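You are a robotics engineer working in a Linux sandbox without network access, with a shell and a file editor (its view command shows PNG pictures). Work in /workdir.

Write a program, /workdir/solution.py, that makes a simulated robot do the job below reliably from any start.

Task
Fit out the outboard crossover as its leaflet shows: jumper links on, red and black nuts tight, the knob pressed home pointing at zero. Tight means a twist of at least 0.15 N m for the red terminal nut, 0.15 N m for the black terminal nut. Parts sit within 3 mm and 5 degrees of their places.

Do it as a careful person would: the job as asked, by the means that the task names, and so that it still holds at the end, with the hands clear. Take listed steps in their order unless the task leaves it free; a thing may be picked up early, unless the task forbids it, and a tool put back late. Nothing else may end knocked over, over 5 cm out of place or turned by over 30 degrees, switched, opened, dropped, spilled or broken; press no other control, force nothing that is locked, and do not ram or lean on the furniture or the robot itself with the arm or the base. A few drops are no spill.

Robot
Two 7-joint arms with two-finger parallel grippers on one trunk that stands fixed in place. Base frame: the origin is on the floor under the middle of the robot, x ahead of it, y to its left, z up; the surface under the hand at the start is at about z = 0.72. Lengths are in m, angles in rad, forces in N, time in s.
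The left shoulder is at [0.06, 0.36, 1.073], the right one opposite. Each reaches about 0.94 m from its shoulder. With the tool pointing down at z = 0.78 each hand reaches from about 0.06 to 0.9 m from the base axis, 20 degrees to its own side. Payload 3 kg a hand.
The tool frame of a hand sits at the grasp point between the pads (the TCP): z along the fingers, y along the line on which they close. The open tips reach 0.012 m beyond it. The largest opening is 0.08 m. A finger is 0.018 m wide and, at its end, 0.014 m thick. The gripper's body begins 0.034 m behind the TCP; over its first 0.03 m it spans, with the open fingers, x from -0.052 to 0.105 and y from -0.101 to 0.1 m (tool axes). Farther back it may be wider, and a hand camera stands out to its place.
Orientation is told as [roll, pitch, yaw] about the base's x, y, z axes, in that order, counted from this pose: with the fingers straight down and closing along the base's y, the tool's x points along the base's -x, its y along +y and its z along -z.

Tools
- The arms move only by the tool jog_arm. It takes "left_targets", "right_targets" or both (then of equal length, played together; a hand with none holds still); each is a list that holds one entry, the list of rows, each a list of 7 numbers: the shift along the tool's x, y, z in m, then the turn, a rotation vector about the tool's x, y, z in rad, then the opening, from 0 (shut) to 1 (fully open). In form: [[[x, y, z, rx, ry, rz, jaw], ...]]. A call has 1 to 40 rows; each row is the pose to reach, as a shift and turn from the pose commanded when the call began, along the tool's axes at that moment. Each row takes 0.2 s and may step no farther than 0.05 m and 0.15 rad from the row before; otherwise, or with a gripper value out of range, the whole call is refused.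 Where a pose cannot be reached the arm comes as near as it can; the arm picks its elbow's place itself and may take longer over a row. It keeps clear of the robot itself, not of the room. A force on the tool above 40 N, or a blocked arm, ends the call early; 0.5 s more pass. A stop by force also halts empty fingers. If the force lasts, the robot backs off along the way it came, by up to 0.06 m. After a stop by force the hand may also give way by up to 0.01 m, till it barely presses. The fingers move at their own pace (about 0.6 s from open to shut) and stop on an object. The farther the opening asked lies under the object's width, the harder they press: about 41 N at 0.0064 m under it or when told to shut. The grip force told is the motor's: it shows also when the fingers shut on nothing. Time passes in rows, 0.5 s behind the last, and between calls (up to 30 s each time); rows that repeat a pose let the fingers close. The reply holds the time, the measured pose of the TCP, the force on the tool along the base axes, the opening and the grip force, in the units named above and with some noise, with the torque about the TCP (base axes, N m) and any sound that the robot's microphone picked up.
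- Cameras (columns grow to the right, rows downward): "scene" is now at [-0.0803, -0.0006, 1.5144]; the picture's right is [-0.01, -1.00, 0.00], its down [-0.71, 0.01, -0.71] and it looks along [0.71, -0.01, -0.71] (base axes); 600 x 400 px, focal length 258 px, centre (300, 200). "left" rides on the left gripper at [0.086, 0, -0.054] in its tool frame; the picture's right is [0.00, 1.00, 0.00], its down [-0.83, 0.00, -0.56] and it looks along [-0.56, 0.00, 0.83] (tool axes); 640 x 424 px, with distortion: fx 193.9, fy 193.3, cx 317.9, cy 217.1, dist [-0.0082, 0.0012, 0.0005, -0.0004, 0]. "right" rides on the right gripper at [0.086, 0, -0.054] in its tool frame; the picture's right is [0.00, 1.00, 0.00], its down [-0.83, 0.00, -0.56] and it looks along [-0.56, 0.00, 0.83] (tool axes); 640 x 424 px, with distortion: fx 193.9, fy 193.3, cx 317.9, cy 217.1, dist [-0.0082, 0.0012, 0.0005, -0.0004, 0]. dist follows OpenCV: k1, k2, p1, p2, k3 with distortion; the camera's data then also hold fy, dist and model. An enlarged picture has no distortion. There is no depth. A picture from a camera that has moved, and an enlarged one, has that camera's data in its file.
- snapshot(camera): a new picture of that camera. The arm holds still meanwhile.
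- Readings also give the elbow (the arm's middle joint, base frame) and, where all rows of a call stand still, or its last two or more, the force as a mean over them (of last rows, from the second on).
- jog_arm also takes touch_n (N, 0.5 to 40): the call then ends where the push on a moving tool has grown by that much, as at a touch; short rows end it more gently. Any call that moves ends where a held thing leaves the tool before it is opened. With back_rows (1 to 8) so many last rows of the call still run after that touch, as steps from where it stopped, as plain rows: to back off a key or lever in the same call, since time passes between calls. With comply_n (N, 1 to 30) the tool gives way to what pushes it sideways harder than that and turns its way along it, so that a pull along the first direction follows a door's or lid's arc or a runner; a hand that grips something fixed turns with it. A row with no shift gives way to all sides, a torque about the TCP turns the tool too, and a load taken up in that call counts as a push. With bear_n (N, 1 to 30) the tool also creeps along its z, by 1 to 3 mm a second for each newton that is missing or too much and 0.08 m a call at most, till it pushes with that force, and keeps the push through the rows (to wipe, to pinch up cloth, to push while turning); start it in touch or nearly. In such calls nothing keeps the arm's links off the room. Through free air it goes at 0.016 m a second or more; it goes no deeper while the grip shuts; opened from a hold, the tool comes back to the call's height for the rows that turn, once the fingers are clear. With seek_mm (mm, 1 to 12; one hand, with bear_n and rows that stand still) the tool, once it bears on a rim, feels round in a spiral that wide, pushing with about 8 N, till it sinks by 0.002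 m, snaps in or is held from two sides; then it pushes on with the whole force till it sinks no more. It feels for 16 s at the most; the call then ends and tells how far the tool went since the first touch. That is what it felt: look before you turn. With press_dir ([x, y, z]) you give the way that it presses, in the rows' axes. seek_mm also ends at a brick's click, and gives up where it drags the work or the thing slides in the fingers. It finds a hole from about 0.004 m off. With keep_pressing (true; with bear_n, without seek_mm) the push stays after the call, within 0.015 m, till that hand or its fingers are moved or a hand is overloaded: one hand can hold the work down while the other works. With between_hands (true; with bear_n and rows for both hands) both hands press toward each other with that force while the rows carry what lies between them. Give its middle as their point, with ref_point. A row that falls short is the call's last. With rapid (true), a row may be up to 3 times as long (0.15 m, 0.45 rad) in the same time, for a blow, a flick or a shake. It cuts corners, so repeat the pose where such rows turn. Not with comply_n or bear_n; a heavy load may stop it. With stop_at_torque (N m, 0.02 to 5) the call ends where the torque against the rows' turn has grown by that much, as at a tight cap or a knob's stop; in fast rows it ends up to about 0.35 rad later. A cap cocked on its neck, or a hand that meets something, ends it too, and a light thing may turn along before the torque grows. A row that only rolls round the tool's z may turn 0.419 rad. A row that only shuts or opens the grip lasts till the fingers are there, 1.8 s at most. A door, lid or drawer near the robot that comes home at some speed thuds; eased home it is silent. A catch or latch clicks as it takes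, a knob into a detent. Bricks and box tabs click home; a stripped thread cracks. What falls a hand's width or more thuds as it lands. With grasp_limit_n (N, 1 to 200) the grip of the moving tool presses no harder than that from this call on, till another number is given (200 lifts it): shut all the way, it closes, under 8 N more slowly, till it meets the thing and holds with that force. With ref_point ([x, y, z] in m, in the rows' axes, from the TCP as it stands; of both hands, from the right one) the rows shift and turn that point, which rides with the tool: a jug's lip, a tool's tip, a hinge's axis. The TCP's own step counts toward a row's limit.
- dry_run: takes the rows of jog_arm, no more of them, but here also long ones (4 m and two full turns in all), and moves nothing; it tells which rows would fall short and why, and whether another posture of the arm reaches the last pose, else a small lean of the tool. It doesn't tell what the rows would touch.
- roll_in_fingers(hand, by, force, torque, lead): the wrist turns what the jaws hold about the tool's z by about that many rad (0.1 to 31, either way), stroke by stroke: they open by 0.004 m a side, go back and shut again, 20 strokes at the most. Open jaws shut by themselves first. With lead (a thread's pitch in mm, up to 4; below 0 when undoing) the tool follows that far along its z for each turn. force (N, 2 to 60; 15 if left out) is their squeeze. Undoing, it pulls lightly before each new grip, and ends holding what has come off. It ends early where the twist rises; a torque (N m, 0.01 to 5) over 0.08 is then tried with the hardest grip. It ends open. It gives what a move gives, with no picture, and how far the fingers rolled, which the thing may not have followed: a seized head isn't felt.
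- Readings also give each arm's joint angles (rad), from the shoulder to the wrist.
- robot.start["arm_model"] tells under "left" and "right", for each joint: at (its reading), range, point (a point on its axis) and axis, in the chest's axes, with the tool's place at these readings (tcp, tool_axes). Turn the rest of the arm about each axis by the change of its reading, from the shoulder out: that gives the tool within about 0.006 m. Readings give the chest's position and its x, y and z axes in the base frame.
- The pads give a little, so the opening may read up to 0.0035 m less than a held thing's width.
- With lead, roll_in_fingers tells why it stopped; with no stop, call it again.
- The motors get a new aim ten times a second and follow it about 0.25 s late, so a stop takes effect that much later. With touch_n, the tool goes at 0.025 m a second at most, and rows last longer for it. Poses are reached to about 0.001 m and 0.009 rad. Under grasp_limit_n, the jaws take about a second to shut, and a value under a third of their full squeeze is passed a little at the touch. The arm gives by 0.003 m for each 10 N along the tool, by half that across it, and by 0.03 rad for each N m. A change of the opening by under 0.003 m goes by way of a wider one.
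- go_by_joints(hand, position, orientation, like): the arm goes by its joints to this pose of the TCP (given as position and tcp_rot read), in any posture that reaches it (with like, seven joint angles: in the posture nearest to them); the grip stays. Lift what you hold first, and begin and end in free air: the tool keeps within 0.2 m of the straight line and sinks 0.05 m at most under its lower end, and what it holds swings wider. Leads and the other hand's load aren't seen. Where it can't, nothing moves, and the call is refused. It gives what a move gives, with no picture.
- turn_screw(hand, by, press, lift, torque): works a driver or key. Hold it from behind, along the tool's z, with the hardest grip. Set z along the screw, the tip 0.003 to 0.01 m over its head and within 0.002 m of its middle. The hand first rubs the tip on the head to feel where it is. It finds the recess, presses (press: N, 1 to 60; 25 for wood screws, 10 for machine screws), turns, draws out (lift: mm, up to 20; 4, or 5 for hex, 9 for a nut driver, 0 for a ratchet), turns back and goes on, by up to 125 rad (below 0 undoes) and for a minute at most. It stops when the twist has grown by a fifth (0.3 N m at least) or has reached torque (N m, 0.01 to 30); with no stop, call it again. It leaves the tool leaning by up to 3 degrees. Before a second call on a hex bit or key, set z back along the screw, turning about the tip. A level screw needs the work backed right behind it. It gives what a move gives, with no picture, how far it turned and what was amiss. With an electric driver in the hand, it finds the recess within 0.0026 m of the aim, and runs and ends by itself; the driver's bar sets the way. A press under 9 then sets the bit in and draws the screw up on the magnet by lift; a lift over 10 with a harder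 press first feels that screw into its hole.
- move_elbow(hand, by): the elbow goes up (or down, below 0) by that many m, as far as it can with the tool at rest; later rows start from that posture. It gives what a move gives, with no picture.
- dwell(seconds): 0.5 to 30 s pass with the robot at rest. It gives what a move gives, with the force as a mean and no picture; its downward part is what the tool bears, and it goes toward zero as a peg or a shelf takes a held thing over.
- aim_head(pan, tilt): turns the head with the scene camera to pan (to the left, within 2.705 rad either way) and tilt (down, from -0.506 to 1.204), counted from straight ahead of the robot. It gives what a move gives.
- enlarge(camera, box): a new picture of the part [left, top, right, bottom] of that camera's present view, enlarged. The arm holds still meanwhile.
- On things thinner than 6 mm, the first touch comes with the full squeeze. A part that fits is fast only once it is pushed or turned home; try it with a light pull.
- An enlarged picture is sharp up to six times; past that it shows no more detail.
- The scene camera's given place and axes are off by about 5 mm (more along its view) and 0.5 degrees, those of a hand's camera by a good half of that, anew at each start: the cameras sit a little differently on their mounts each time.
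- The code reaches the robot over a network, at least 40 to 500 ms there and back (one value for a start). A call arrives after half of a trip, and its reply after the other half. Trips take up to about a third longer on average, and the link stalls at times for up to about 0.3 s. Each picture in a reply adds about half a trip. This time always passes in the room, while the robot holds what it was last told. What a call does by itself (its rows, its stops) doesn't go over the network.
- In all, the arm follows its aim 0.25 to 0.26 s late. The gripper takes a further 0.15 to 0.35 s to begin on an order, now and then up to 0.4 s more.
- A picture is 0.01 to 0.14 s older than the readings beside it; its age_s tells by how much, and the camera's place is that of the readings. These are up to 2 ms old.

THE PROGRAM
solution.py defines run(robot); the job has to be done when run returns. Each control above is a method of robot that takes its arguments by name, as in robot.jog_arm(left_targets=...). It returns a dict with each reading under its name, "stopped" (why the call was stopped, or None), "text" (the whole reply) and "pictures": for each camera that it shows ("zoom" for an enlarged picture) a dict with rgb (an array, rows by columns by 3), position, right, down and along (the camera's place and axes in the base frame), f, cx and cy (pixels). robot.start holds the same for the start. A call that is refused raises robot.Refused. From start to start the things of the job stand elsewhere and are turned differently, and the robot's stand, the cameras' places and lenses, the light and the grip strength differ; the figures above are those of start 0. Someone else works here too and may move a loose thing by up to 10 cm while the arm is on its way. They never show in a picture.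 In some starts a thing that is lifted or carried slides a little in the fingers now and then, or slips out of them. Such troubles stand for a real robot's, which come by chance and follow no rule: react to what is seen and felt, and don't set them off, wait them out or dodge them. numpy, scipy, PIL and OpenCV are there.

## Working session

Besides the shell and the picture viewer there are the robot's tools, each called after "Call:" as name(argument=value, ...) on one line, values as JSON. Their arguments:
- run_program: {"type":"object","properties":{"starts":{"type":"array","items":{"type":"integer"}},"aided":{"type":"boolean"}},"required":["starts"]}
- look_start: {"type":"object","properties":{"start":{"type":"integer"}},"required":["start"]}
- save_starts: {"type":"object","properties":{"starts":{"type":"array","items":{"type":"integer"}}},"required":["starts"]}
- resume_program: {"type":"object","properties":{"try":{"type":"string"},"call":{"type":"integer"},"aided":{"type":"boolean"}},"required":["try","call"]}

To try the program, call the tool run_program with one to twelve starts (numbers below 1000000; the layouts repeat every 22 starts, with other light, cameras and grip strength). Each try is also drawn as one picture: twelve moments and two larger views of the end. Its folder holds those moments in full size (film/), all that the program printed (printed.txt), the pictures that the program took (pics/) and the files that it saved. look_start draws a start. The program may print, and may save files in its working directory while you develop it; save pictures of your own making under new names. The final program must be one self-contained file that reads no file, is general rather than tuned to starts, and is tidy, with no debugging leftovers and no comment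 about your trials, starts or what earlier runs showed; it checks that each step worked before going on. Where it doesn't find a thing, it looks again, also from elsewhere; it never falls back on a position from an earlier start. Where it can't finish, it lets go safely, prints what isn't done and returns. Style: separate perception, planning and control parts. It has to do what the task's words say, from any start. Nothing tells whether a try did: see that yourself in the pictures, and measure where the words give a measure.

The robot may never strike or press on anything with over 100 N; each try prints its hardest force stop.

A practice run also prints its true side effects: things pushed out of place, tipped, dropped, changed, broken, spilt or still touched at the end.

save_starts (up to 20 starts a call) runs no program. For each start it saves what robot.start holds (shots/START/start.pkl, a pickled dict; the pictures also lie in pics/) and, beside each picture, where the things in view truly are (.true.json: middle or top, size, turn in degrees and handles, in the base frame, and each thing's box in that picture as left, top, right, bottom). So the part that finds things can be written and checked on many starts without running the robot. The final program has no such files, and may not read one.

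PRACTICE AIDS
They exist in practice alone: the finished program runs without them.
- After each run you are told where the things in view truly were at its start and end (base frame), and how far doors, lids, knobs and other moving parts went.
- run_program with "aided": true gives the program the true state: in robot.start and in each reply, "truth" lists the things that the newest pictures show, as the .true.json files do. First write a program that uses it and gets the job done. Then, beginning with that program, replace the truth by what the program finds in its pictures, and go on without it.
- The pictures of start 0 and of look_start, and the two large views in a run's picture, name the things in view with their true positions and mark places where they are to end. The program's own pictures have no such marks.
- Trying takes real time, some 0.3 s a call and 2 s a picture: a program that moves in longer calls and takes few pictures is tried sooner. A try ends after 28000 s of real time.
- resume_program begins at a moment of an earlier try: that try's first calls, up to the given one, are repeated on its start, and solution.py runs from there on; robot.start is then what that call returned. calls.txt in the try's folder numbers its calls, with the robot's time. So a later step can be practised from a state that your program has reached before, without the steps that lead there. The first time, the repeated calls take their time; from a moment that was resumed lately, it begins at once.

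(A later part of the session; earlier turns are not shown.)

```bash
cd /workdir/dev; wc -l src/*; cat src/00_head.py src/10_things.py src/20_vision.py
```

```text
   66 src/00_head.py
  247 src/10_things.py
  206 src/20_vision.py
  289 src/30_survey.py
  543 src/40_plan.py
  182 src/50_control.py
  494 src/60_job.py
 2027 total
"""Fits out the outboard crossover: two jumper links, four terminal nuts and the treble knob.

The file has five parts: the things and their measures, perception (pictures to poses),
planning (poses to grasps and routes), control (the arms), and the job that ties them together.
Lengths are in metres, angles in radians, forces in newtons; a pose is a 4 x 4 matrix.
"""
from dataclasses import dataclass, field, replace
from functools import cached_property, partial
from itertools import islice, product

import cv2
import numpy as np
from scipy.optimize import least_squares
from scipy.spatial.transform import Rotation


class Trouble(Exception):
    """A step did not go as planned; the job looks afresh and tries it again."""


def make_pose(position=(0, 0, 0), yaw=0.0, turn=None):
    """Pose at a position, turned by a rotation vector and then about the vertical."""
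    pose = np.eye(4)
    pose[:2, :2] = [[np.cos(yaw), -np.sin(yaw)], [np.sin(yaw), np.cos(yaw)]]
    if turn is not None:
        pose[:3, :3] = pose[:3, :3] @ Rotation.from_rotvec(turn).as_matrix()
    pose[:3, 3] = position
    return pose


def inverse(pose):
    return np.linalg.inv(pose)


def transform(pose, points):
    return np.asarray(points) @ pose[:3, :3].T + pose[:3, 3]


def yaw_of(pose):
    """The turn about the vertical, told by the pose's y axis."""
    return float(np.arctan2(-pose[0, 1], pose[1, 1]))


def tilt_of(pose):
    return float(np.arccos(np.clip(pose[2, 2], -1, 1)))


def wrap(angle):
    return (angle + np.pi) % (2 * np.pi) - np.pi


def length(vectors):
    return np.linalg.norm(vectors, axis=-1)


def unit(vectors):
    return vectors / np.maximum(length(vectors), 1e-9)[..., None]


def heading(angle):
    return np.array([np.cos(angle), np.sin(angle)])


def grid(*axes):
    """All combinations of the values along each axis, one per row."""
    return np.stack(np.meshgrid(*axes, indexing="ij"), -1).reshape(-1, len(axes))
# ======================================================================================
# The things and their measures
# ======================================================================================

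BENCH_Z = 0.72
PLATE_Z = BENCH_Z + 0.058

# The box's frame lies in the middle of its top plate: x toward the dial, y toward the "0".
BOX_HALF = (0.100, 0.066)
PLATE_HALF = (0.095, 0.061)
RED_X, BLACK_X, POST_Y = -0.0682, -0.0061, 0.029
POST_RADIUS, POST_TOP, SHOULDER_TOP = 0.0039, 0.0207, 0.00575
SHAFT_XY, SHAFT_TOP = (0.060, -0.004), 0.0161

# A part's frame lies in the middle of its underside; a link's length and the pointer run along y.
LINK_HALF, LINK_SHEET, HAT_HALF, LINK_HEIGHT = (0.0081, 0.0382), 0.002, 0.010, 0.0155
NUT_RADIUS, NUT_HEIGHT = 0.0119, 0.020
KNOB_RADIUS, KNOB_HEIGHT = 0.014, 0.0192

# The leaflet's frame lies in the middle of its lower edge, with x pointing into the leaflet.
LEAFLET_HALF, LEAFLET_HEIGHT, LEAFLET_SLOPE = 0.212, 0.265, 1.73


class Shape:
    """Cylinders and blocks that hide what lies behind them, and the edges that show on them."""

    def __init__(self, spacing=0.0015):
        self.spacing = spacing
        self.cylinders, self.blocks, self.outlined, self.curves = [], [], [], []

    def add_cylinder(self, x, y, bottom, top, radius, outline=None):
        """`outline` is the range of heights over which its sides show as straight edges."""
        self.cylinders.append((x, y, bottom, top, radius))
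        if outline:
            self.outlined.append((x, y, *outline, radius))

    def add_block(self, corner, opposite):
        self.blocks.append((np.minimum(corner, opposite), np.maximum(corner, opposite)))

    def add_ring(self, x, y, z, radius):
        angles = np.linspace(0, 2 * np.pi, max(12, int(2 * np.pi * radius / self.spacing)), endpoint=False)
        cos, sin, zero = np.cos(angles), np.sin(angles), np.zeros_like(angles)
        self.curves.append((np.c_[x + radius * cos, y + radius * sin, z + zero], np.c_[-sin, cos, zero]))

    def add_lines(self, *corners, spacing=None):
        self.curves += [self._line(a, b, spacing) for a, b in zip(corners, corners[1:])]

    def _line(self, start, end, spacing=None):
        span = np.subtract(end, start)
        count = max(1, round(length(span) / (spacing or self.spacing)))
        return start + np.outer((np.arange(count) + 0.5) / count, span), np.tile(unit(span), (count, 1))

    def edges(self, eye):
        """Points on the edges and the edges' directions there, as seen from `eye`."""
        curves = list(self.curves)
        for x, y, bottom, top, radius in self.outlined:
            away = eye[:2] - (x, y)
            spread = np.arccos(radius / max(length(away), 1.01 * radius))
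            for angle in np.arctan2(away[1], away[0]) + np.array([-spread, spread]):
                foot = (x, y) + radius * heading(angle)
                curves.append(self._line((*foot, bottom), (*foot, top), self.spacing / 2))
        return np.vstack([c[0] for c in curves]), np.vstack([c[1] for c in curves])

    def hides(self, points, eye, skin=1e-4):
        """Which points have some of this shape between them and the eye."""
        rays = eye - points
        rays = np.where(np.abs(rays) < 1e-9, 1e-9, rays)
        hidden = np.zeros(len(points), bool)
        for low, high in self.blocks:
            a, b = (low + skin - points) / rays, (high - skin - points) / rays
            hidden |= np.maximum(np.minimum(a, b).max(1), 0) < np.minimum(np.maximum(a, b).min(1), 1)
        flat = (rays[:, :2] ** 2).sum(1)
        for x, y, bottom, top, radius in self.cylinders:
            offset = points[:, :2] - (x, y)
            middle = -(offset * rays[:, :2]).sum(1) / flat
            half = np.sqrt(np.maximum(middle ** 2 - ((offset ** 2).sum(1) - (radius - skin) ** 2) / flat, 0))
            a, b = (bottom + skin - points[:, 2]) / rays[:, 2], (top - skin - points[:, 2]) / rays[:, 2]
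            enter = np.maximum(np.maximum(middle - half, np.minimum(a, b)), 0)
            hidden |= enter < np.minimum(np.minimum(middle + half, np.maximum(a, b)), 1)
        return hidden

    @cached_property
    def hulls(self):
        """The corner points of each solid."""
        circle = heading(np.linspace(0, 2 * np.pi, 16, endpoint=False)).T
        rounds = [np.array([(*((x, y) + radius * c), z) for c in circle for z in (bottom, top)])
                  for x, y, bottom, top, radius in self.cylinders]
        return rounds + [grid(*zip(low, high)) for low, high in self.blocks]

    @cached_property
    def corners(self):
        return np.vstack(self.hulls)

    def top_at(self, points, margin):
        """How high the shape, widened by a margin, stands at each point's place; -1 beside it."""
        places = points[:, :2]
        tops = [np.where(length(places - (x, y)) < radius + margin, top, -1) for x, y, _, top, radius in self.cylinders]
        tops += [np.where(((places > low[:2] - margin) & (places < high[:2] + margin)).all(1), high[2], -1)
                 for low, high in self.blocks]
        return np.max(tops, 0)


def posts_shape():
    shape = Shape(0.002)
    for x, y in product((RED_X, BLACK_X), (-POST_Y, POST_Y)):
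        shape.add_cylinder(x, y, -0.001, 0.0044, 0.0099)
        shape.add_cylinder(x, y, 0, SHOULDER_TOP, 0.0082)
        shape.add_cylinder(x, y, 0, POST_TOP - 0.001, POST_RADIUS, outline=(0.011, POST_TOP - 0.002))
        for z, radius in ((0, 0.0099), (0.0044, 0.0099), (SHOULDER_TOP, 0.0082), (POST_TOP, 0.003)):
            shape.add_ring(x, y, z, radius)
    return shape


def box_shape():
    shape = posts_shape()
    a, b = PLATE_HALF
    shape.add_lines((-a, -b, 0), (a, -b, 0), (a, b, 0), (-a, b, 0), (-a, -b, 0), spacing=0.003)
    shape.add_block((-BOX_HALF[0], -BOX_HALF[1], BENCH_Z - PLATE_Z), (*BOX_HALF, 0))
    shape.add_cylinder(*SHAFT_XY, 0, SHAFT_TOP - 0.001, 0.003, outline=(0.006, SHAFT_TOP - 0.002))
    shape.add_ring(*SHAFT_XY, SHAFT_TOP, 0.002)
    return shape


def box_outline():
    """Blocks round the box and all that is to be fitted on it."""
    shape = Shape()
    shape.add_block((-BOX_HALF[0], -BOX_HALF[1], BENCH_Z - PLATE_Z), (*BOX_HALF, 0))
    shape.add_block((RED_X - NUT_RADIUS, -POST_Y - NUT_RADIUS, 0), (BLACK_X + NUT_RADIUS, POST_Y + NUT_RADIUS, 0.028))
    shape.add_cylinder(*SHAFT_XY, 0, 0.024, KNOB_RADIUS)
    return shape


def leaflet_shape():
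    """A stack of thin blocks along the leaning sheet."""
    shape = Shape()
    for x in np.arange(0, LEAFLET_HEIGHT / LEAFLET_SLOPE, 0.003):
        shape.add_block((x - 0.003, -LEAFLET_HALF, x * LEAFLET_SLOPE), (x + 0.006, LEAFLET_HALF, x * LEAFLET_SLOPE + 0.005))
    return shape


def link_shape():
    shape = Shape()
    half, end = LINK_HALF
    inner, under = HAT_HALF - LINK_SHEET, LINK_HEIGHT - LINK_SHEET
    shape.add_block((-half, -HAT_HALF, under), (half, HAT_HALF, LINK_HEIGHT))
    for s in (-1, 1):
        shape.add_block((-half, s * inner, 0), (half, s * end, LINK_SHEET))
        shape.add_block((-half, s * inner, 0), (half, s * HAT_HALF, LINK_HEIGHT))
        shape.add_ring(0, s * POST_Y, LINK_SHEET, 0.00426)
        profile = [(0, LINK_HEIGHT), (HAT_HALF, LINK_HEIGHT), (HAT_HALF, LINK_SHEET), (end, LINK_SHEET),
                   (end, 0), (inner, 0), (inner, under), (0, under)]
        for x in (-half, half):
            shape.add_lines(*[(x, s * y, z) for y, z in profile])
        for y, z in profile[1:-1]:
            shape.add_lines((-half, s * y, z), (half, s * y, z))
    return shape


def nut_shape():
    shape = Shape()
    shape.add_cylinder(0, 0, 0.0057, NUT_HEIGHT - 0.001, NUT_RADIUS - 0.0002)
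    shape.add_cylinder(0, 0, 0.0057, NUT_HEIGHT, 0.011)
    shape.add_cylinder(0, 0, 0, 0.006, 0.0079)
    shape.outlined.append((0, 0, 0.0067, NUT_HEIGHT - 0.001, NUT_RADIUS))
    for z, radius in ((NUT_HEIGHT, 0.00433), (NUT_HEIGHT, 0.011), (0.0057, 0.0117), (0, 0.0079), (0, 0.00433)):
        shape.add_ring(0, 0, z, radius)
    return shape


def knob_shape():
    shape = Shape()
    shape.add_cylinder(0, 0, 0, KNOB_HEIGHT - 0.0012, KNOB_RADIUS, outline=(0.001, KNOB_HEIGHT - 0.002))
    shape.add_cylinder(0, 0, 0, KNOB_HEIGHT, 0.013)
    for z, radius in ((KNOB_HEIGHT, 0.013), (0, KNOB_RADIUS), (0, 0.0042)):
        shape.add_ring(0, 0, z, radius)
    return shape


def hand_shape(gap):
    """The fingers and the gripper's body in the tool frame, as the hand's camera sees them."""
    shape = Shape()
    for s in (-1, 1):
        shape.add_block((-0.0095, s * (gap / 2 - 0.0003), -0.006), (0.0095, s * (gap / 2 + 0.0155), 0.013))
        shape.add_block((-0.012, s * (gap / 2 + 0.003), -0.04), (0.012, s * (gap / 2 + 0.029), -0.004))
    shape.add_block((-0.033, -0.105, -0.1), (0.033, 0.105, -0.032))
    return shape


@dataclass(frozen=True, eq=False)
class Kind:
    """A kind of loose part."""
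    name: str
    shape: Shape
    colour: str
    height: float
    radius: float       # of the circle round its footprint
    width: float        # between the pads
    grip_z: float       # the TCP's height over its underside
    seat_z: float       # its underside's height over the plate once it is fitted
    pin_top: float      # height of the post or shaft that it goes onto


POSTS, BOX, BOX_OUTLINE, LEAFLET = posts_shape(), box_shape(), box_outline(), leaflet_shape()
LINK = Kind("jumper link", link_shape(), "brass", LINK_HEIGHT, 0.039, 0.016, 0.0165, SHOULDER_TOP, POST_TOP)
RED_NUT = Kind("red nut", nut_shape(), "red", NUT_HEIGHT, NUT_RADIUS, 0.0233, 0.023, SHOULDER_TOP + LINK_SHEET, POST_TOP)
BLACK_NUT = replace(RED_NUT, name="black nut", colour="black")
KNOB = Kind("knob", knob_shape(), "grey", KNOB_HEIGHT, KNOB_RADIUS, 0.0272, 0.021, 0.0037, SHAFT_TOP)
NUTS = (RED_NUT, BLACK_NUT)
UPRIGHT, ON_NECK, ON_SIDE, UPSIDE_DOWN = 0.0, 0.82, np.pi / 2, np.pi


def look_alikes(kind):
    return (BLACK_NUT, KNOB) if kind in (BLACK_NUT, KNOB) else (kind,)


def resting_tilts(kind):
    return (UPRIGHT, ON_SIDE, UPSIDE_DOWN, ON_NECK)[:3 + (kind in NUTS)]


def resting_pose(kind, place, yaw, tilt=UPRIGHT):
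    """The pose of a part that rests with its middle over a place, tipped about its y axis."""
    pose = make_pose(yaw=yaw, turn=(0, tilt, 0)) @ make_pose((0, 0, -kind.height / 2))
    return make_pose(np.subtract(place, (0, 0, transform(pose, kind.shape.corners)[:, 2].min()))) @ pose


@dataclass(frozen=True, eq=False)
class Site:
    """A place on the box where a part belongs."""
    name: str
    kind: Kind
    x: float
    y: float

    def pose(self, box, height=None):
        """The part's pose when seated, or with its underside at that height over the plate."""
        return box @ make_pose((self.x, self.y, self.kind.seat_z if height is None else height))


SITES = (
    Site("the link on the red posts", LINK, RED_X, 0),
    Site("the link on the black posts", LINK, BLACK_X, 0),
    Site("the red HIGH nut", RED_NUT, RED_X, POST_Y),
    Site("the red LOW nut", RED_NUT, RED_X, -POST_Y),
    Site("the black HIGH nut", BLACK_NUT, BLACK_X, POST_Y),
    Site("the black LOW nut", BLACK_NUT, BLACK_X, -POST_Y),
    Site("the knob", KNOB, *SHAFT_XY),
)
# ======================================================================================
# Perception: pictures, and shapes fitted to their edges
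# ======================================================================================

GREY_ON_BENCH = np.array([0.20, 0.135])     # log(R/G) and log(B/G) of grey, less the bench's
EDGE_WEIGHTS = np.array([0.7, 1.2, 0.9], np.float32)
EDGE_CONTRAST = 0.035
EDGE_NOISE = 0.0005
ON_A_SURFACE = (0.05, 0.05, 0, 0, 0, 0.5)   # how freely a fit may shift and turn a shape


class Picture:
    """A pinhole picture whose camera has the given pose (right, down, along) in the base frame."""

    def __init__(self, rgb, pose, focal, centre, hand=None):
        self.rgb, self.pose, self.focal, self.centre = rgb, pose, focal, np.asarray(centre) - 0.5
        self.hand = hand
        self.size = np.array(rgb.shape[1::-1])
        logs = np.log(cv2.GaussianBlur(rgb.astype(np.float32), (0, 0), 0.8) + 10)
        self.tones = np.dstack([logs.mean(2), logs[..., 0] - logs[..., 1], logs[..., 2] - logs[..., 1]])

    @property
    def eye(self):
        return self.pose[:3, 3]

    def project(self, points):
        local = (np.asarray(points) - self.eye) @ self.pose[:3, :3]
        return self.centre + self.focal * local[..., :2] / np.maximum(local[..., 2:], 1e-3)

    def pixel_size(self, points):
        return (np.asarray(points) - self.eye) @ self.pose[:3, 2] / self.focal

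    def rays(self, pixels):
        flat = (pixels - self.centre) / self.focal
        return flat @ self.pose[:3, :2].T + self.pose[:3, 2]

    def at_height(self, pixels, z):
        rays = self.rays(pixels)
        return self.eye + rays * ((z - self.eye[2]) / np.minimum(rays[..., 2:], -1e-3))

    def contains(self, pixels, border=3):
        return ((pixels >= border) & (pixels < self.size - border)).all(-1)

    def sample(self, image, pixels):
        """Values of an image of this size at rows by columns of pixel places; 0 outside it."""
        return cv2.remap(image, np.clip(pixels, -9, 9999).astype(np.float32), None, cv2.INTER_LINEAR)

    def silhouette(self, *bodies, grow=0):
        """Mask of the pixels that the (shape, pose) bodies cover."""
        mask = np.zeros(self.rgb.shape[:2], np.uint8)
        for shape, pose in bodies:
            for hull in shape.hulls:
                corners = np.clip(self.project(transform(pose, hull)), -3e4, 3e4)
                cv2.fillConvexPoly(mask, cv2.convexHull(corners.round().astype(np.int32)), 1)
        return cv2.dilate(mask, disc(grow)) > 0

    @cached_property
    def hand_mask(self):
        return self.silhouette(*[self.hand] if self.hand else [], grow=0.05 * self.focal)

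    @cached_property
    def tint(self):
        """Each pixel's colour against grey, judged by the green of the bench."""
        colour = self.tones[..., 1:]
        greenish = (colour[..., 0] < -0.11) & (colour[..., 1] < -0.05)
        if greenish.sum() < 500:
            return colour + 0.18 - GREY_ON_BENCH
        return colour - np.median(colour[greenish], 0) - GREY_ON_BENCH

    @cached_property
    def masks(self):
        strength = length(self.tint)
        hue = np.degrees(np.arctan2(self.tint[..., 1], self.tint[..., 0]))
        bench = length(self.tint + GREY_ON_BENCH) < 0.10
        light, plain = self.tones[..., 0], (strength < 0.13) & ~bench
        return {"bench": bench,
                "plain": plain,
                "black": plain & (light < np.median(light[bench] if bench.any() else light) - 0.1),
                "brass": (strength > 0.16) & (hue > -112) & (hue < -48),
                "red": (strength > 0.35) & (np.abs(hue) < 22)}


def disc(radius):
    side = 2 * int(round(radius)) + 1
    return cv2.getStructuringElement(cv2.MORPH_ELLIPSE, (side, side))


def visible_edges(picture, shape, pose, others):
    """The edge points in view: their places, directions, pixels and normals in the picture."""
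    points, tangents = shape.edges(transform(inverse(pose), picture.eye))
    points, tangents = transform(pose, points), tangents @ pose[:3, :3].T
    shown = picture.contains(picture.project(points))
    for blocker, place in [(shape, pose), *others, *([picture.hand] if picture.hand else [])]:
        into = inverse(place)
        shown &= ~blocker.hides(transform(into, points), transform(into, picture.eye))
    points, tangents = points[shown], tangents[shown]
    pixels = picture.project(points)
    along = unit(picture.project(points + 1e-4 * tangents) - pixels)
    return points, tangents, pixels, along[:, ::-1] * (-1, 1)


def contrast_across(picture, pixels, normals):
    """Strength of an edge at each of rows by columns of pixels, with one normal to a row."""
    normals = normals[:, None]
    along = normals[..., ::-1] * (1, -1)
    step = sum(picture.sample(picture.tones, pixels + 0.7 * normals + k * along)
               - picture.sample(picture.tones, pixels - 0.7 * normals + k * along) for k in (-1.5, 0, 1.5))
    inside = picture.contains(pixels)
    return length(step * EDGE_WEIGHTS / 3) * inside


def match_edges(picture, shape, pose, others, width):
    """For each edge point in view: the plane through the eye in which the nearest real edge lies."""
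    points, tangents, pixels, normals = visible_edges(picture, shape, pose, others)
    if not len(points):
        return points, points, np.zeros(0, bool)
    steps = np.linspace(-1, 1, 41)
    offsets = np.maximum(width / picture.pixel_size(points), 2.0)[:, None] * steps
    contrast = contrast_across(picture, pixels[:, None] + offsets[..., None] * normals[:, None], normals)
    peaks = np.zeros_like(contrast)
    inner = contrast[:, 1:-1]
    peaks[:, 1:-1] = inner * ((inner >= contrast[:, :-2]) & (inner >= contrast[:, 2:]) & (inner > EDGE_CONTRAST))
    rows, best = np.arange(len(points)), np.argmax(np.sqrt(peaks) * np.exp(-steps ** 2), 1)
    planes = unit(np.cross(picture.rays(pixels + offsets[rows, best, None] * normals), tangents))
    return points, planes, peaks[rows, best] > 0


@dataclass
class Fit:
    pose: np.ndarray
    shown: int          # how many of the shape's edge points are in view
    found: int          # how many of those the pictures bear out

    @property
    def support(self):
        return self.found / max(self.shown, 1)

    @property
    def evidence(self):
        return self.found - 0.6 * self.shown


def fit_shape(pictures, shape, pose, freedom, widths, others=(), axes=np.eye(3), calibrate=False):
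    """Move a shape until its edges lie on those in the pictures.

    `freedom` is the expected error of the pose's shift and turn along `axes`, and `widths` are the
    shrinking distances within which edges are sought. With `calibrate`, all pictures' cameras
    are moved too, by one shift and turn in their own axes.
    """
    spread = np.r_[freedom, np.multiply([0.004] * 3 + [0.01] * 3, calibrate)]
    total = np.zeros(12)
    for width in widths:
        slopes, misses, shown = [], [], 0
        for picture in pictures:
            points, planes, found = match_edges(picture, shape, pose, others, width)
            shown += len(points)
            points, planes, camera = points[found], planes[found], picture.pose[:3, :3]
            misses.append(((points - picture.eye) * planes).sum(1))
            slopes.append(np.c_[planes @ axes, np.cross(points - pose[:3, 3], planes) @ axes,
                                -planes @ camera, -np.cross(points - picture.eye, planes) @ camera])
        slopes, misses = np.vstack(slopes) * spread, np.concatenate(misses)
        pixel = max(picture.pixel_size(pose[:3, 3]) for picture in pictures)
        step = np.zeros(12)
        for _ in range(6):
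            weights = 1 / (1 + ((misses + slopes @ step) / max(width / 4, pixel / 2)) ** 2) / EDGE_NOISE ** 2
            step = -np.linalg.solve(slopes.T * weights @ slopes + np.eye(12), slopes.T @ (weights * misses) + total)
        total += step
        change = step * spread
        pose = make_pose(pose[:3, 3] + axes @ change[:3], turn=axes @ change[3:6]) @ make_pose(-pose[:3, 3]) @ pose
        for picture in pictures if calibrate else ():
            picture.pose = picture.pose @ make_pose(change[6:9], turn=change[9:])
    return Fit(pose, shown, int((np.abs(misses + slopes @ step) < max(0.0003, 0.8 * pixel)).sum()))


def shift_scores(picture, shape, pose, shifts, others=()):
    """For each shift of the pose: how much contrast the shape's edges meet."""
    points, _, _, normals = visible_edges(picture, shape, pose, others)
    if not len(points):
        return np.zeros(len(shifts))
    contrast = contrast_across(picture, picture.project(points[:, None] + shifts), normals)
    return (np.sqrt(np.minimum(contrast, 0.25)) - 0.2).sum(0)


def best_shift(picture, shape, pose, shifts, others=()):
    """The pose shifted by that one of `shifts` at which its edges meet the most contrast."""
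    return make_pose(shifts[np.argmax(shift_scores(picture, shape, pose, shifts, others))]) @ pose


def level_shifts(radius, step):
    span = np.arange(-radius, radius + step / 2, step)
    return grid(span, span, [0])


def turned_to_pointer(picture, pose):
    """The knob's pose turned so that its y follows the dark pointer, or None if none shows."""
    angles = np.radians(np.arange(360))
    spokes = np.linspace(0.005, 0.0115, 14)[:, None, None] * heading(angles).T
    face = np.dstack([spokes, np.full(spokes.shape[:2], KNOB_HEIGHT)])
    light = picture.sample(picture.tones, picture.project(transform(pose, face)))[..., 0].mean(0)
    dark = (np.roll(light, 25) + np.roll(light, -25)) / 2 - light
    peak = int(np.argmax(dark))
    if dark[peak] < 0.2:
        return None
    near = np.arange(-20, 21)
    weights = np.maximum(dark[(peak + near) % 360] - dark[peak] / 2, 0)
    return pose @ make_pose(yaw=np.radians(peak + weights @ near / weights.sum() - 90))
```

```bash
cd /workdir/dev; cat src/30_survey.py
```

```text
# ======================================================================================
# Perception: finding the box, the leaflet and the parts
# ======================================================================================

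@dataclass(eq=False)
class Part:
    """A loose part as last seen."""
    kind: Kind
    pose: np.ndarray
    measured: bool = False      # from close by, since the arm last handled anything

    @cached_property
    def middle(self):
        return transform(self.pose, (0, 0, self.kind.height / 2))

    @cached_property
    def corners(self):
        return transform(self.pose, self.kind.shape.corners)

    @cached_property
    def footprint(self):
        """The pose and the half sides of a level rectangle round it."""
        frame = make_pose(self.middle, yaw_of(self.pose))
        return frame, np.abs(transform(inverse(frame), self.corners)[:, :2]).max(0)

    @property
    def xy(self):
        return self.middle[:2]

    @property
    def upright(self):
        return tilt_of(self.pose) < 0.03

    @property
    def on_box(self):
        return self.middle[2] > PLATE_Z

    @property
    def surface_z(self):
        return PLATE_Z if self.on_box else BENCH_Z

    def moved(self, motion):
        return Part(self.kind, motion @ self.pose)


def level_cells(middle, radius, step, z):
    """A square of points at one height, as an array of rows (x) by columns (y)."""
    span = np.arange(-radius, radius + step / 2, step)
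    return grid(middle[0] + span, middle[1] + span, [z]).reshape(len(span), len(span), 3)


def match_template(layers, cells, radius, yaws, template):
    """The best score and pose for a flat template; it maps x and y to weights, one per layer."""
    step = cells[1, 0, 0] - cells[0, 0, 0]
    offsets = level_cells((0, 0), step * round(radius / step), step, 0)
    best = (-np.inf, None)
    for yaw in yaws:
        local = transform(make_pose(yaw=-yaw), offsets)
        kernels = template(local[..., 0], local[..., 1])
        score = sum(cv2.filter2D(layer, -1, kernel.astype(np.float32), borderType=cv2.BORDER_CONSTANT)
                    for layer, kernel in zip(layers, kernels))
        place = np.unravel_index(np.argmax(score), score.shape)
        if score[place] > best[0]:
            best = (score[place], make_pose(cells[place], yaw))
    return best


def find_box(picture, middle, radius, fitted=()):
    """Search a square round `middle` for the grey plate in its brown rim; the box's pose or None."""
    def template(x, y):
        out = np.maximum(np.abs(x) - PLATE_HALF[0], np.abs(y) - PLATE_HALF[1])
        inside, border, rim = out < 0, (out < 0) & (out > -0.007), (out > 0.001) & (out < 0.007)
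        return [(inside / inside.sum() + border / border.sum()) / 4 - rim / rim.sum() / 2]

    plain = np.where(picture.masks["plain"], 1, -1).astype(np.float32)
    plain[picture.hand_mask] = 0
    cells = level_cells(middle, radius + 0.12, 0.003, PLATE_Z)
    layer = picture.sample(plain, picture.project(cells))
    score, pose = match_template([layer], cells, 0.13, np.radians(np.arange(0, 180, 3)), template)
    if score < 0.35:
        return None
    fits = [fit_box([picture], pose @ make_pose(yaw=yaw), fitted, (0.005, 0.004, 0.003, 0.002)) for yaw in (0, np.pi)]
    ends = grid(np.linspace(-0.008, 0.008, 5) + RED_X, np.linspace(-0.04, 0.04, 21), [0.004])[None]
    colourful = [-picture.sample(plain, picture.project(transform(fit.pose, ends))).mean() for fit in fits]
    best = max(zip(fits, colourful), key=lambda pair: pair[0].support + pair[1] / 4)[0]
    return best.pose if best.support > 0.3 else None


def fitted_bodies(box, fitted):
    return [(site.kind.shape, site.pose(box)) for site in fitted]


def fit_box(pictures, box, fitted, widths=(), others=(), calibrate=False):
    return fit_shape(pictures, BOX, box, ON_A_SURFACE, (*widths, 0.0015, 0.001, 0.0007, 0.0005),
                     [*fitted_bodies(box, fitted), *others], calibrate=calibrate)


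def calibrate_camera(pictures, box, fitted):
    """Correct the pictures' cameras by one shift and turn, so that they agree on the box; its fit, or None."""
    corners = grid(*[(-half, half) for half in PLATE_HALF], (0, POST_TOP))
    seen = []
    for picture in pictures:
        pose = find_box(picture, box[:2, 3], 0.05, fitted)
        if pose is not None:
            fit = fit_shape([picture], BOX, pose, (0.01, 0.01, 0.01, 0.02, 0.02, 0.05),
                            (0.003, 0.002, 0.0015, 0.001, 0.0007), fitted_bodies(pose, fitted))
            seen += [(picture, fit.pose)] * (fit.support > 0.6)
    if len(seen) < 2:
        return None

    def unpacked(values):
        return make_pose(0.004 * values[:3], turn=0.01 * values[3:6]), seen[0][1] @ make_pose((*values[6:8], 0), values[8])

    def misses(values):
        mounting, pose = unpacked(values)
        level = make_pose((*pose[:2, 3], PLATE_Z), yaw_of(pose))
        gaps = [transform(picture.pose @ mounting @ inverse(picture.pose) @ own, corners) - transform(level, corners)
                for picture, own in seen]
        return np.r_[np.ravel(gaps) / 0.002, values[:6]]

    mounting, pose = unpacked(least_squares(misses, np.zeros(9)).x)
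    for picture in pictures:
        picture.pose = picture.pose @ mounting
    return fit_box(pictures, make_pose((*pose[:2, 3], PLATE_Z), yaw_of(pose)), fitted, (0.003, 0.002), calibrate=True)


def find_leaflet(picture, box):
    """The pose of the leaflet's lower edge, where white paper rises from the bench, or None."""
    def template(x, y):
        within = np.abs(y) < LEAFLET_HALF
        front, back = within & (x < -0.003) & (x > -0.015), within & (x > 0.003) & (x < 0.015)
        ends = (np.abs(y) > LEAFLET_HALF + 0.004) & (np.abs(y) < LEAFLET_HALF + 0.03) & (x > 0) & (x < 0.012)
        return 0.4 * front / front.sum() + 0.2 * ends / ends.sum(), 0.4 * back / back.sum()

    bench, light = picture.masks["bench"], picture.tones[..., 0]
    paper = (length(picture.tint) < 0.2) & (light > np.median(light[bench]) + 0.1) & ~bench
    unseen = picture.silhouette((BOX, box), grow=3)
    cells = level_cells(box[:2, 3], 0.55, 0.004, BENCH_Z)
    layers = [picture.sample(np.where(unseen, 0.7, mask).astype(np.float32), picture.project(cells))
              for mask in (bench, paper)]
    score, pose = match_template(layers, cells, 0.25, np.radians(np.arange(-130, 130, 2)), template)
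    return pose if score > 0.72 else None


def blobs(mask, millimetre, thinnest):
    """The mask's patches of about a part's size, without what is thinner than so many millimetres."""
    mask = cv2.morphologyEx(mask.astype(np.uint8), cv2.MORPH_CLOSE, disc(millimetre))
    mask = cv2.morphologyEx(mask, cv2.MORPH_OPEN, disc(max(1, millimetre * thinnest / 2)))
    count, labels, stats, _ = cv2.connectedComponentsWithStats(mask)
    return [(labels == label).astype(np.uint8) for label in range(1, count)
            if 120 < stats[label, cv2.CC_STAT_AREA] / millimetre ** 2 < 6000]


def find_parts(picture, box, leaflet):
    """The loose parts on the bench, roughly placed: blobs of their colour and size amid green."""
    masks, light = picture.masks, picture.tones[..., 0]
    covered = picture.silhouette((BOX, box), grow=2) | picture.hand_mask
    paper = picture.silhouette(*[(LEAFLET, leaflet)] * (leaflet is not None), grow=2)
    millimetre = 0.001 / picture.pixel_size(picture.at_height(picture.size / 2, BENCH_Z))
    parts = []
    for kind, mask in ((LINK, masks["brass"]), (RED_NUT, masks["red"]), (None, masks["plain"] & ~paper),
                       (BLACK_NUT, masks["black"])):
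        for blob in blobs(mask & ~covered, millimetre, 2 if kind is LINK else 5):
            around = cv2.dilate(blob, disc(8 * millimetre + 2)) > cv2.dilate(blob, disc(3 * millimetre + 1))
            green = around & ~covered & masks["bench"]
            if green.sum() < max(0.5 * (around & ~covered & ~paper).sum(), 0.2 * around.sum(), 10):
                continue
            lighter = np.median(light[blob > 0]) - np.percentile(light[green], 60)
            part = part_from_blob(picture, kind or (KNOB if lighter > -0.15 else BLACK_NUT), np.argwhere(blob)[:, ::-1])
            if part and not any(length(part.xy - other.xy) < 0.022 for other in parts if other.kind in look_alikes(part.kind)):
                parts.append(part)
    return parts


def find_on_box(picture, box, fitted, kind):
    """A loose part of that kind on the box's plate, roughly placed; or None."""
    known = [(BOX, box), *fitted_bodies(box, fitted)]
    if kind is KNOB:        # as grey as the plate, so only its edges tell
        tiles = [Part(kind, box @ make_pose(place)) for place in grid((-0.064, 0, 0.064), (-0.032, 0.032), [0])]
        fit = max((fit_resting([picture], kind, tile, tilt, known, 0.033) for tile in tiles for tilt in (UPRIGHT, ON_SIDE)),
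                  key=lambda fit: fit.evidence)
        return Part(kind, fit.pose) if fit.support > 0.6 else None
    millimetre = 0.001 / picture.pixel_size(box[:3, 3])
    pixels = grid(*map(np.arange, picture.size[::-1]))[:, ::-1].reshape(*picture.size[::-1], 2)
    plate = (np.abs(transform(inverse(box), picture.at_height(pixels, PLATE_Z))[..., :2]) < PLATE_HALF).all(-1)
    plate &= ~picture.silhouette((POSTS, box), *known[1:], grow=1.5 * millimetre) & ~picture.hand_mask
    light = picture.tones[..., 0]
    mask = picture.masks["plain"] & (light < np.median(light[plate]) - 0.6) if kind is BLACK_NUT else picture.masks[kind.colour]
    patches = sorted(blobs(mask & plate, millimetre, 2 if kind is LINK else 7), key=np.sum)
    if not patches:
        return None
    points = picture.at_height(np.argwhere(sum(patches) if kind is LINK else patches[-1])[:, ::-1], PLATE_Z + 0.011)[:, :2]
    return Part(kind, make_pose((*cv2.minAreaRect(points.astype(np.float32))[0], PLATE_Z), lengthwise_yaw(points)))


def lengthwise_yaw(points):
    """The yaw of a frame whose y runs along the level points."""
    return np.arctan2(*np.linalg.eigh(np.cov(points.T))[1][::-1, 0])


def part_from_blob(picture, kind, pixels):
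    """An upright part where the pixels are, or None if they are not of its size."""
    points = picture.at_height(pixels, BENCH_Z + {LINK: 0.005, KNOB: 0.015}.get(kind, 0.011))[:, :2]
    middle, sides, _ = cv2.minAreaRect(points.astype(np.float32))
    narrow, long = sorted(sides)
    if kind is LINK:
        fits = 0.045 < long < 0.095 and 0.009 < narrow < 0.042
    else:
        fits = 0.016 < long < 0.052 and 0.012 < narrow < 0.036
    return Part(kind, make_pose((*middle, BENCH_Z), lengthwise_yaw(points))) if fits else None


def fit_resting(pictures, kind, guess, tilt, others, radius):
    """The best fit of a part that rests in one way, within a radius of a guess."""
    if kind is LINK:
        yaws = yaw_of(guess.pose) + grid([0, np.pi][:1 + (tilt == ON_SIDE)], np.linspace(-0.3, 0.3, 7)).sum(1)
    else:
        yaws = np.arange(1 if tilt in (UPRIGHT, UPSIDE_DOWN) else 24) * np.pi / 12
    poses = [resting_pose(kind, (*guess.xy, guess.surface_z), yaw, tilt) for yaw in yaws]
    shifts = level_shifts(radius, max(0.001, radius / 22))
    scores = np.array([sum(shift_scores(picture, kind.shape, pose, shifts, others) for picture in pictures) for pose in poses])
    freedom = ON_A_SURFACE if len(poses) > 1 else (*ON_A_SURFACE[:5], 0)
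    starts = [make_pose(shifts[np.argmax(scores[k])]) @ poses[k] for k in np.argsort(-scores.max(1))[:4]]
    return max((fit_shape(pictures, kind.shape, pose, freedom, (0.002, 0.0015, 0.001, 0.0007, 0.0005), others)
                for pose in starts), key=lambda fit: fit.evidence)


def measure_part(pictures, guess, others):
    """The part near a guess as close pictures show it best, and the share of its edges that they bear out."""
    radius = 0.015 if guess.on_box else 0.008
    options = []
    for kind, tilt in [(kind, tilt) for kind in look_alikes(guess.kind) for tilt in resting_tilts(kind)]:
        fit = fit_resting(pictures, kind, guess, tilt, others, radius)
        if kind is KNOB and tilt == UPRIGHT:
            fit.pose = turned_to_pointer(pictures[-1], fit.pose)
        if fit.pose is not None:
            options.append((fit, kind))
    fit, kind = max(options, key=lambda option: option[0].evidence)
    return Part(kind, fit.pose, True), fit.support


def measure_held(picture, kind, tool, grip):
    """The held part's pose in the tool frame, sought near `grip`; None if it is not found there."""
    span = np.arange(-0.006, 0.0061, 0.0005)
    slides = grid(span[9:-9], [0], span) @ tool[:3, :3].T
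    pose = best_shift(picture, kind.shape, tool @ grip, slides)
    freedom = (0.002, 0.0003, 0.002, 0.004, 0.05, 0.004)
    fit = fit_shape([picture], kind.shape, pose, freedom, (0.0015, 0.001, 0.0007, 0.0005, 0.0005), axes=tool[:3, :3])
    pose = turned_to_pointer(picture, fit.pose) if kind is KNOB else fit.pose
    return inverse(tool) @ pose if fit.support > 0.4 and pose is not None else None


def measure_on_site(picture, site, box, fitted):
    """The pose, in the box's frame, of the part that is on a site at any height; None if bare."""
    kind = site.kind
    others = [(BOX, box), *fitted_bodies(box, [other for other in fitted if other is not site])]
    heights = np.arange(-0.001, kind.pin_top - kind.seat_z + 0.001, 0.0004)
    pose = best_shift(picture, kind.shape, site.pose(box), grid([0], [0], heights), others)
    freedom = (0.0003, 0.0003, 0.005, 0.05 if kind is LINK else 0.01, 0.01, 0.01)
    fit = fit_shape([picture], kind.shape, pose, freedom, (0.001, 0.0007, 0.0005, 0.0005), others, box[:3, :3])
    pose = turned_to_pointer(picture, fit.pose) if kind is KNOB else fit.pose
    return inverse(box) @ pose if fit.support > 0.5 and pose is not None else None


class BenchMap:
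    """How far each point of the bench is from its edge and from things that are not the job's."""
    STEP = 0.005

    def __init__(self, picture, box, parts):
        cells = level_cells(box[:2, 3], 0.6, self.STEP, BENCH_Z)
        pixels = picture.project(cells)
        self.corner = cells[0, 0, :2]
        green = cv2.morphologyEx(picture.sample(picture.masks["bench"].astype(np.uint8), pixels), cv2.MORPH_OPEN, disc(3))
        top = cv2.fillConvexPoly(np.zeros_like(green), cv2.convexHull(cv2.findNonZero(green)), 1)
        known = picture.silhouette((BOX, box), *[(part.kind.shape, part.pose) for part in parts], grow=12)
        strange = picture.sample((~picture.masks["bench"] & ~known).astype(np.uint8), pixels)
        clutter = cv2.morphologyEx(strange & cv2.erode(top, disc(2)), cv2.MORPH_OPEN, disc(1))
        self.to_edge = self.STEP * cv2.distanceTransform(top, cv2.DIST_L2, 5)
        self.to_clutter = self.STEP * cv2.distanceTransform(1 - clutter, cv2.DIST_L2, 5)

    def read(self, layer, points):
        index = np.clip(np.round((points[..., :2] - self.corner) / self.STEP).astype(int), 0, len(layer) - 1)
        return layer[index[..., 0], index[..., 1]]

    def room_at(self, points):
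        return np.minimum(self.read(self.to_edge, points), self.read(self.to_clutter, points))

    def cluttered(self, points):
        return self.read(self.to_clutter, points) < 0.008
```

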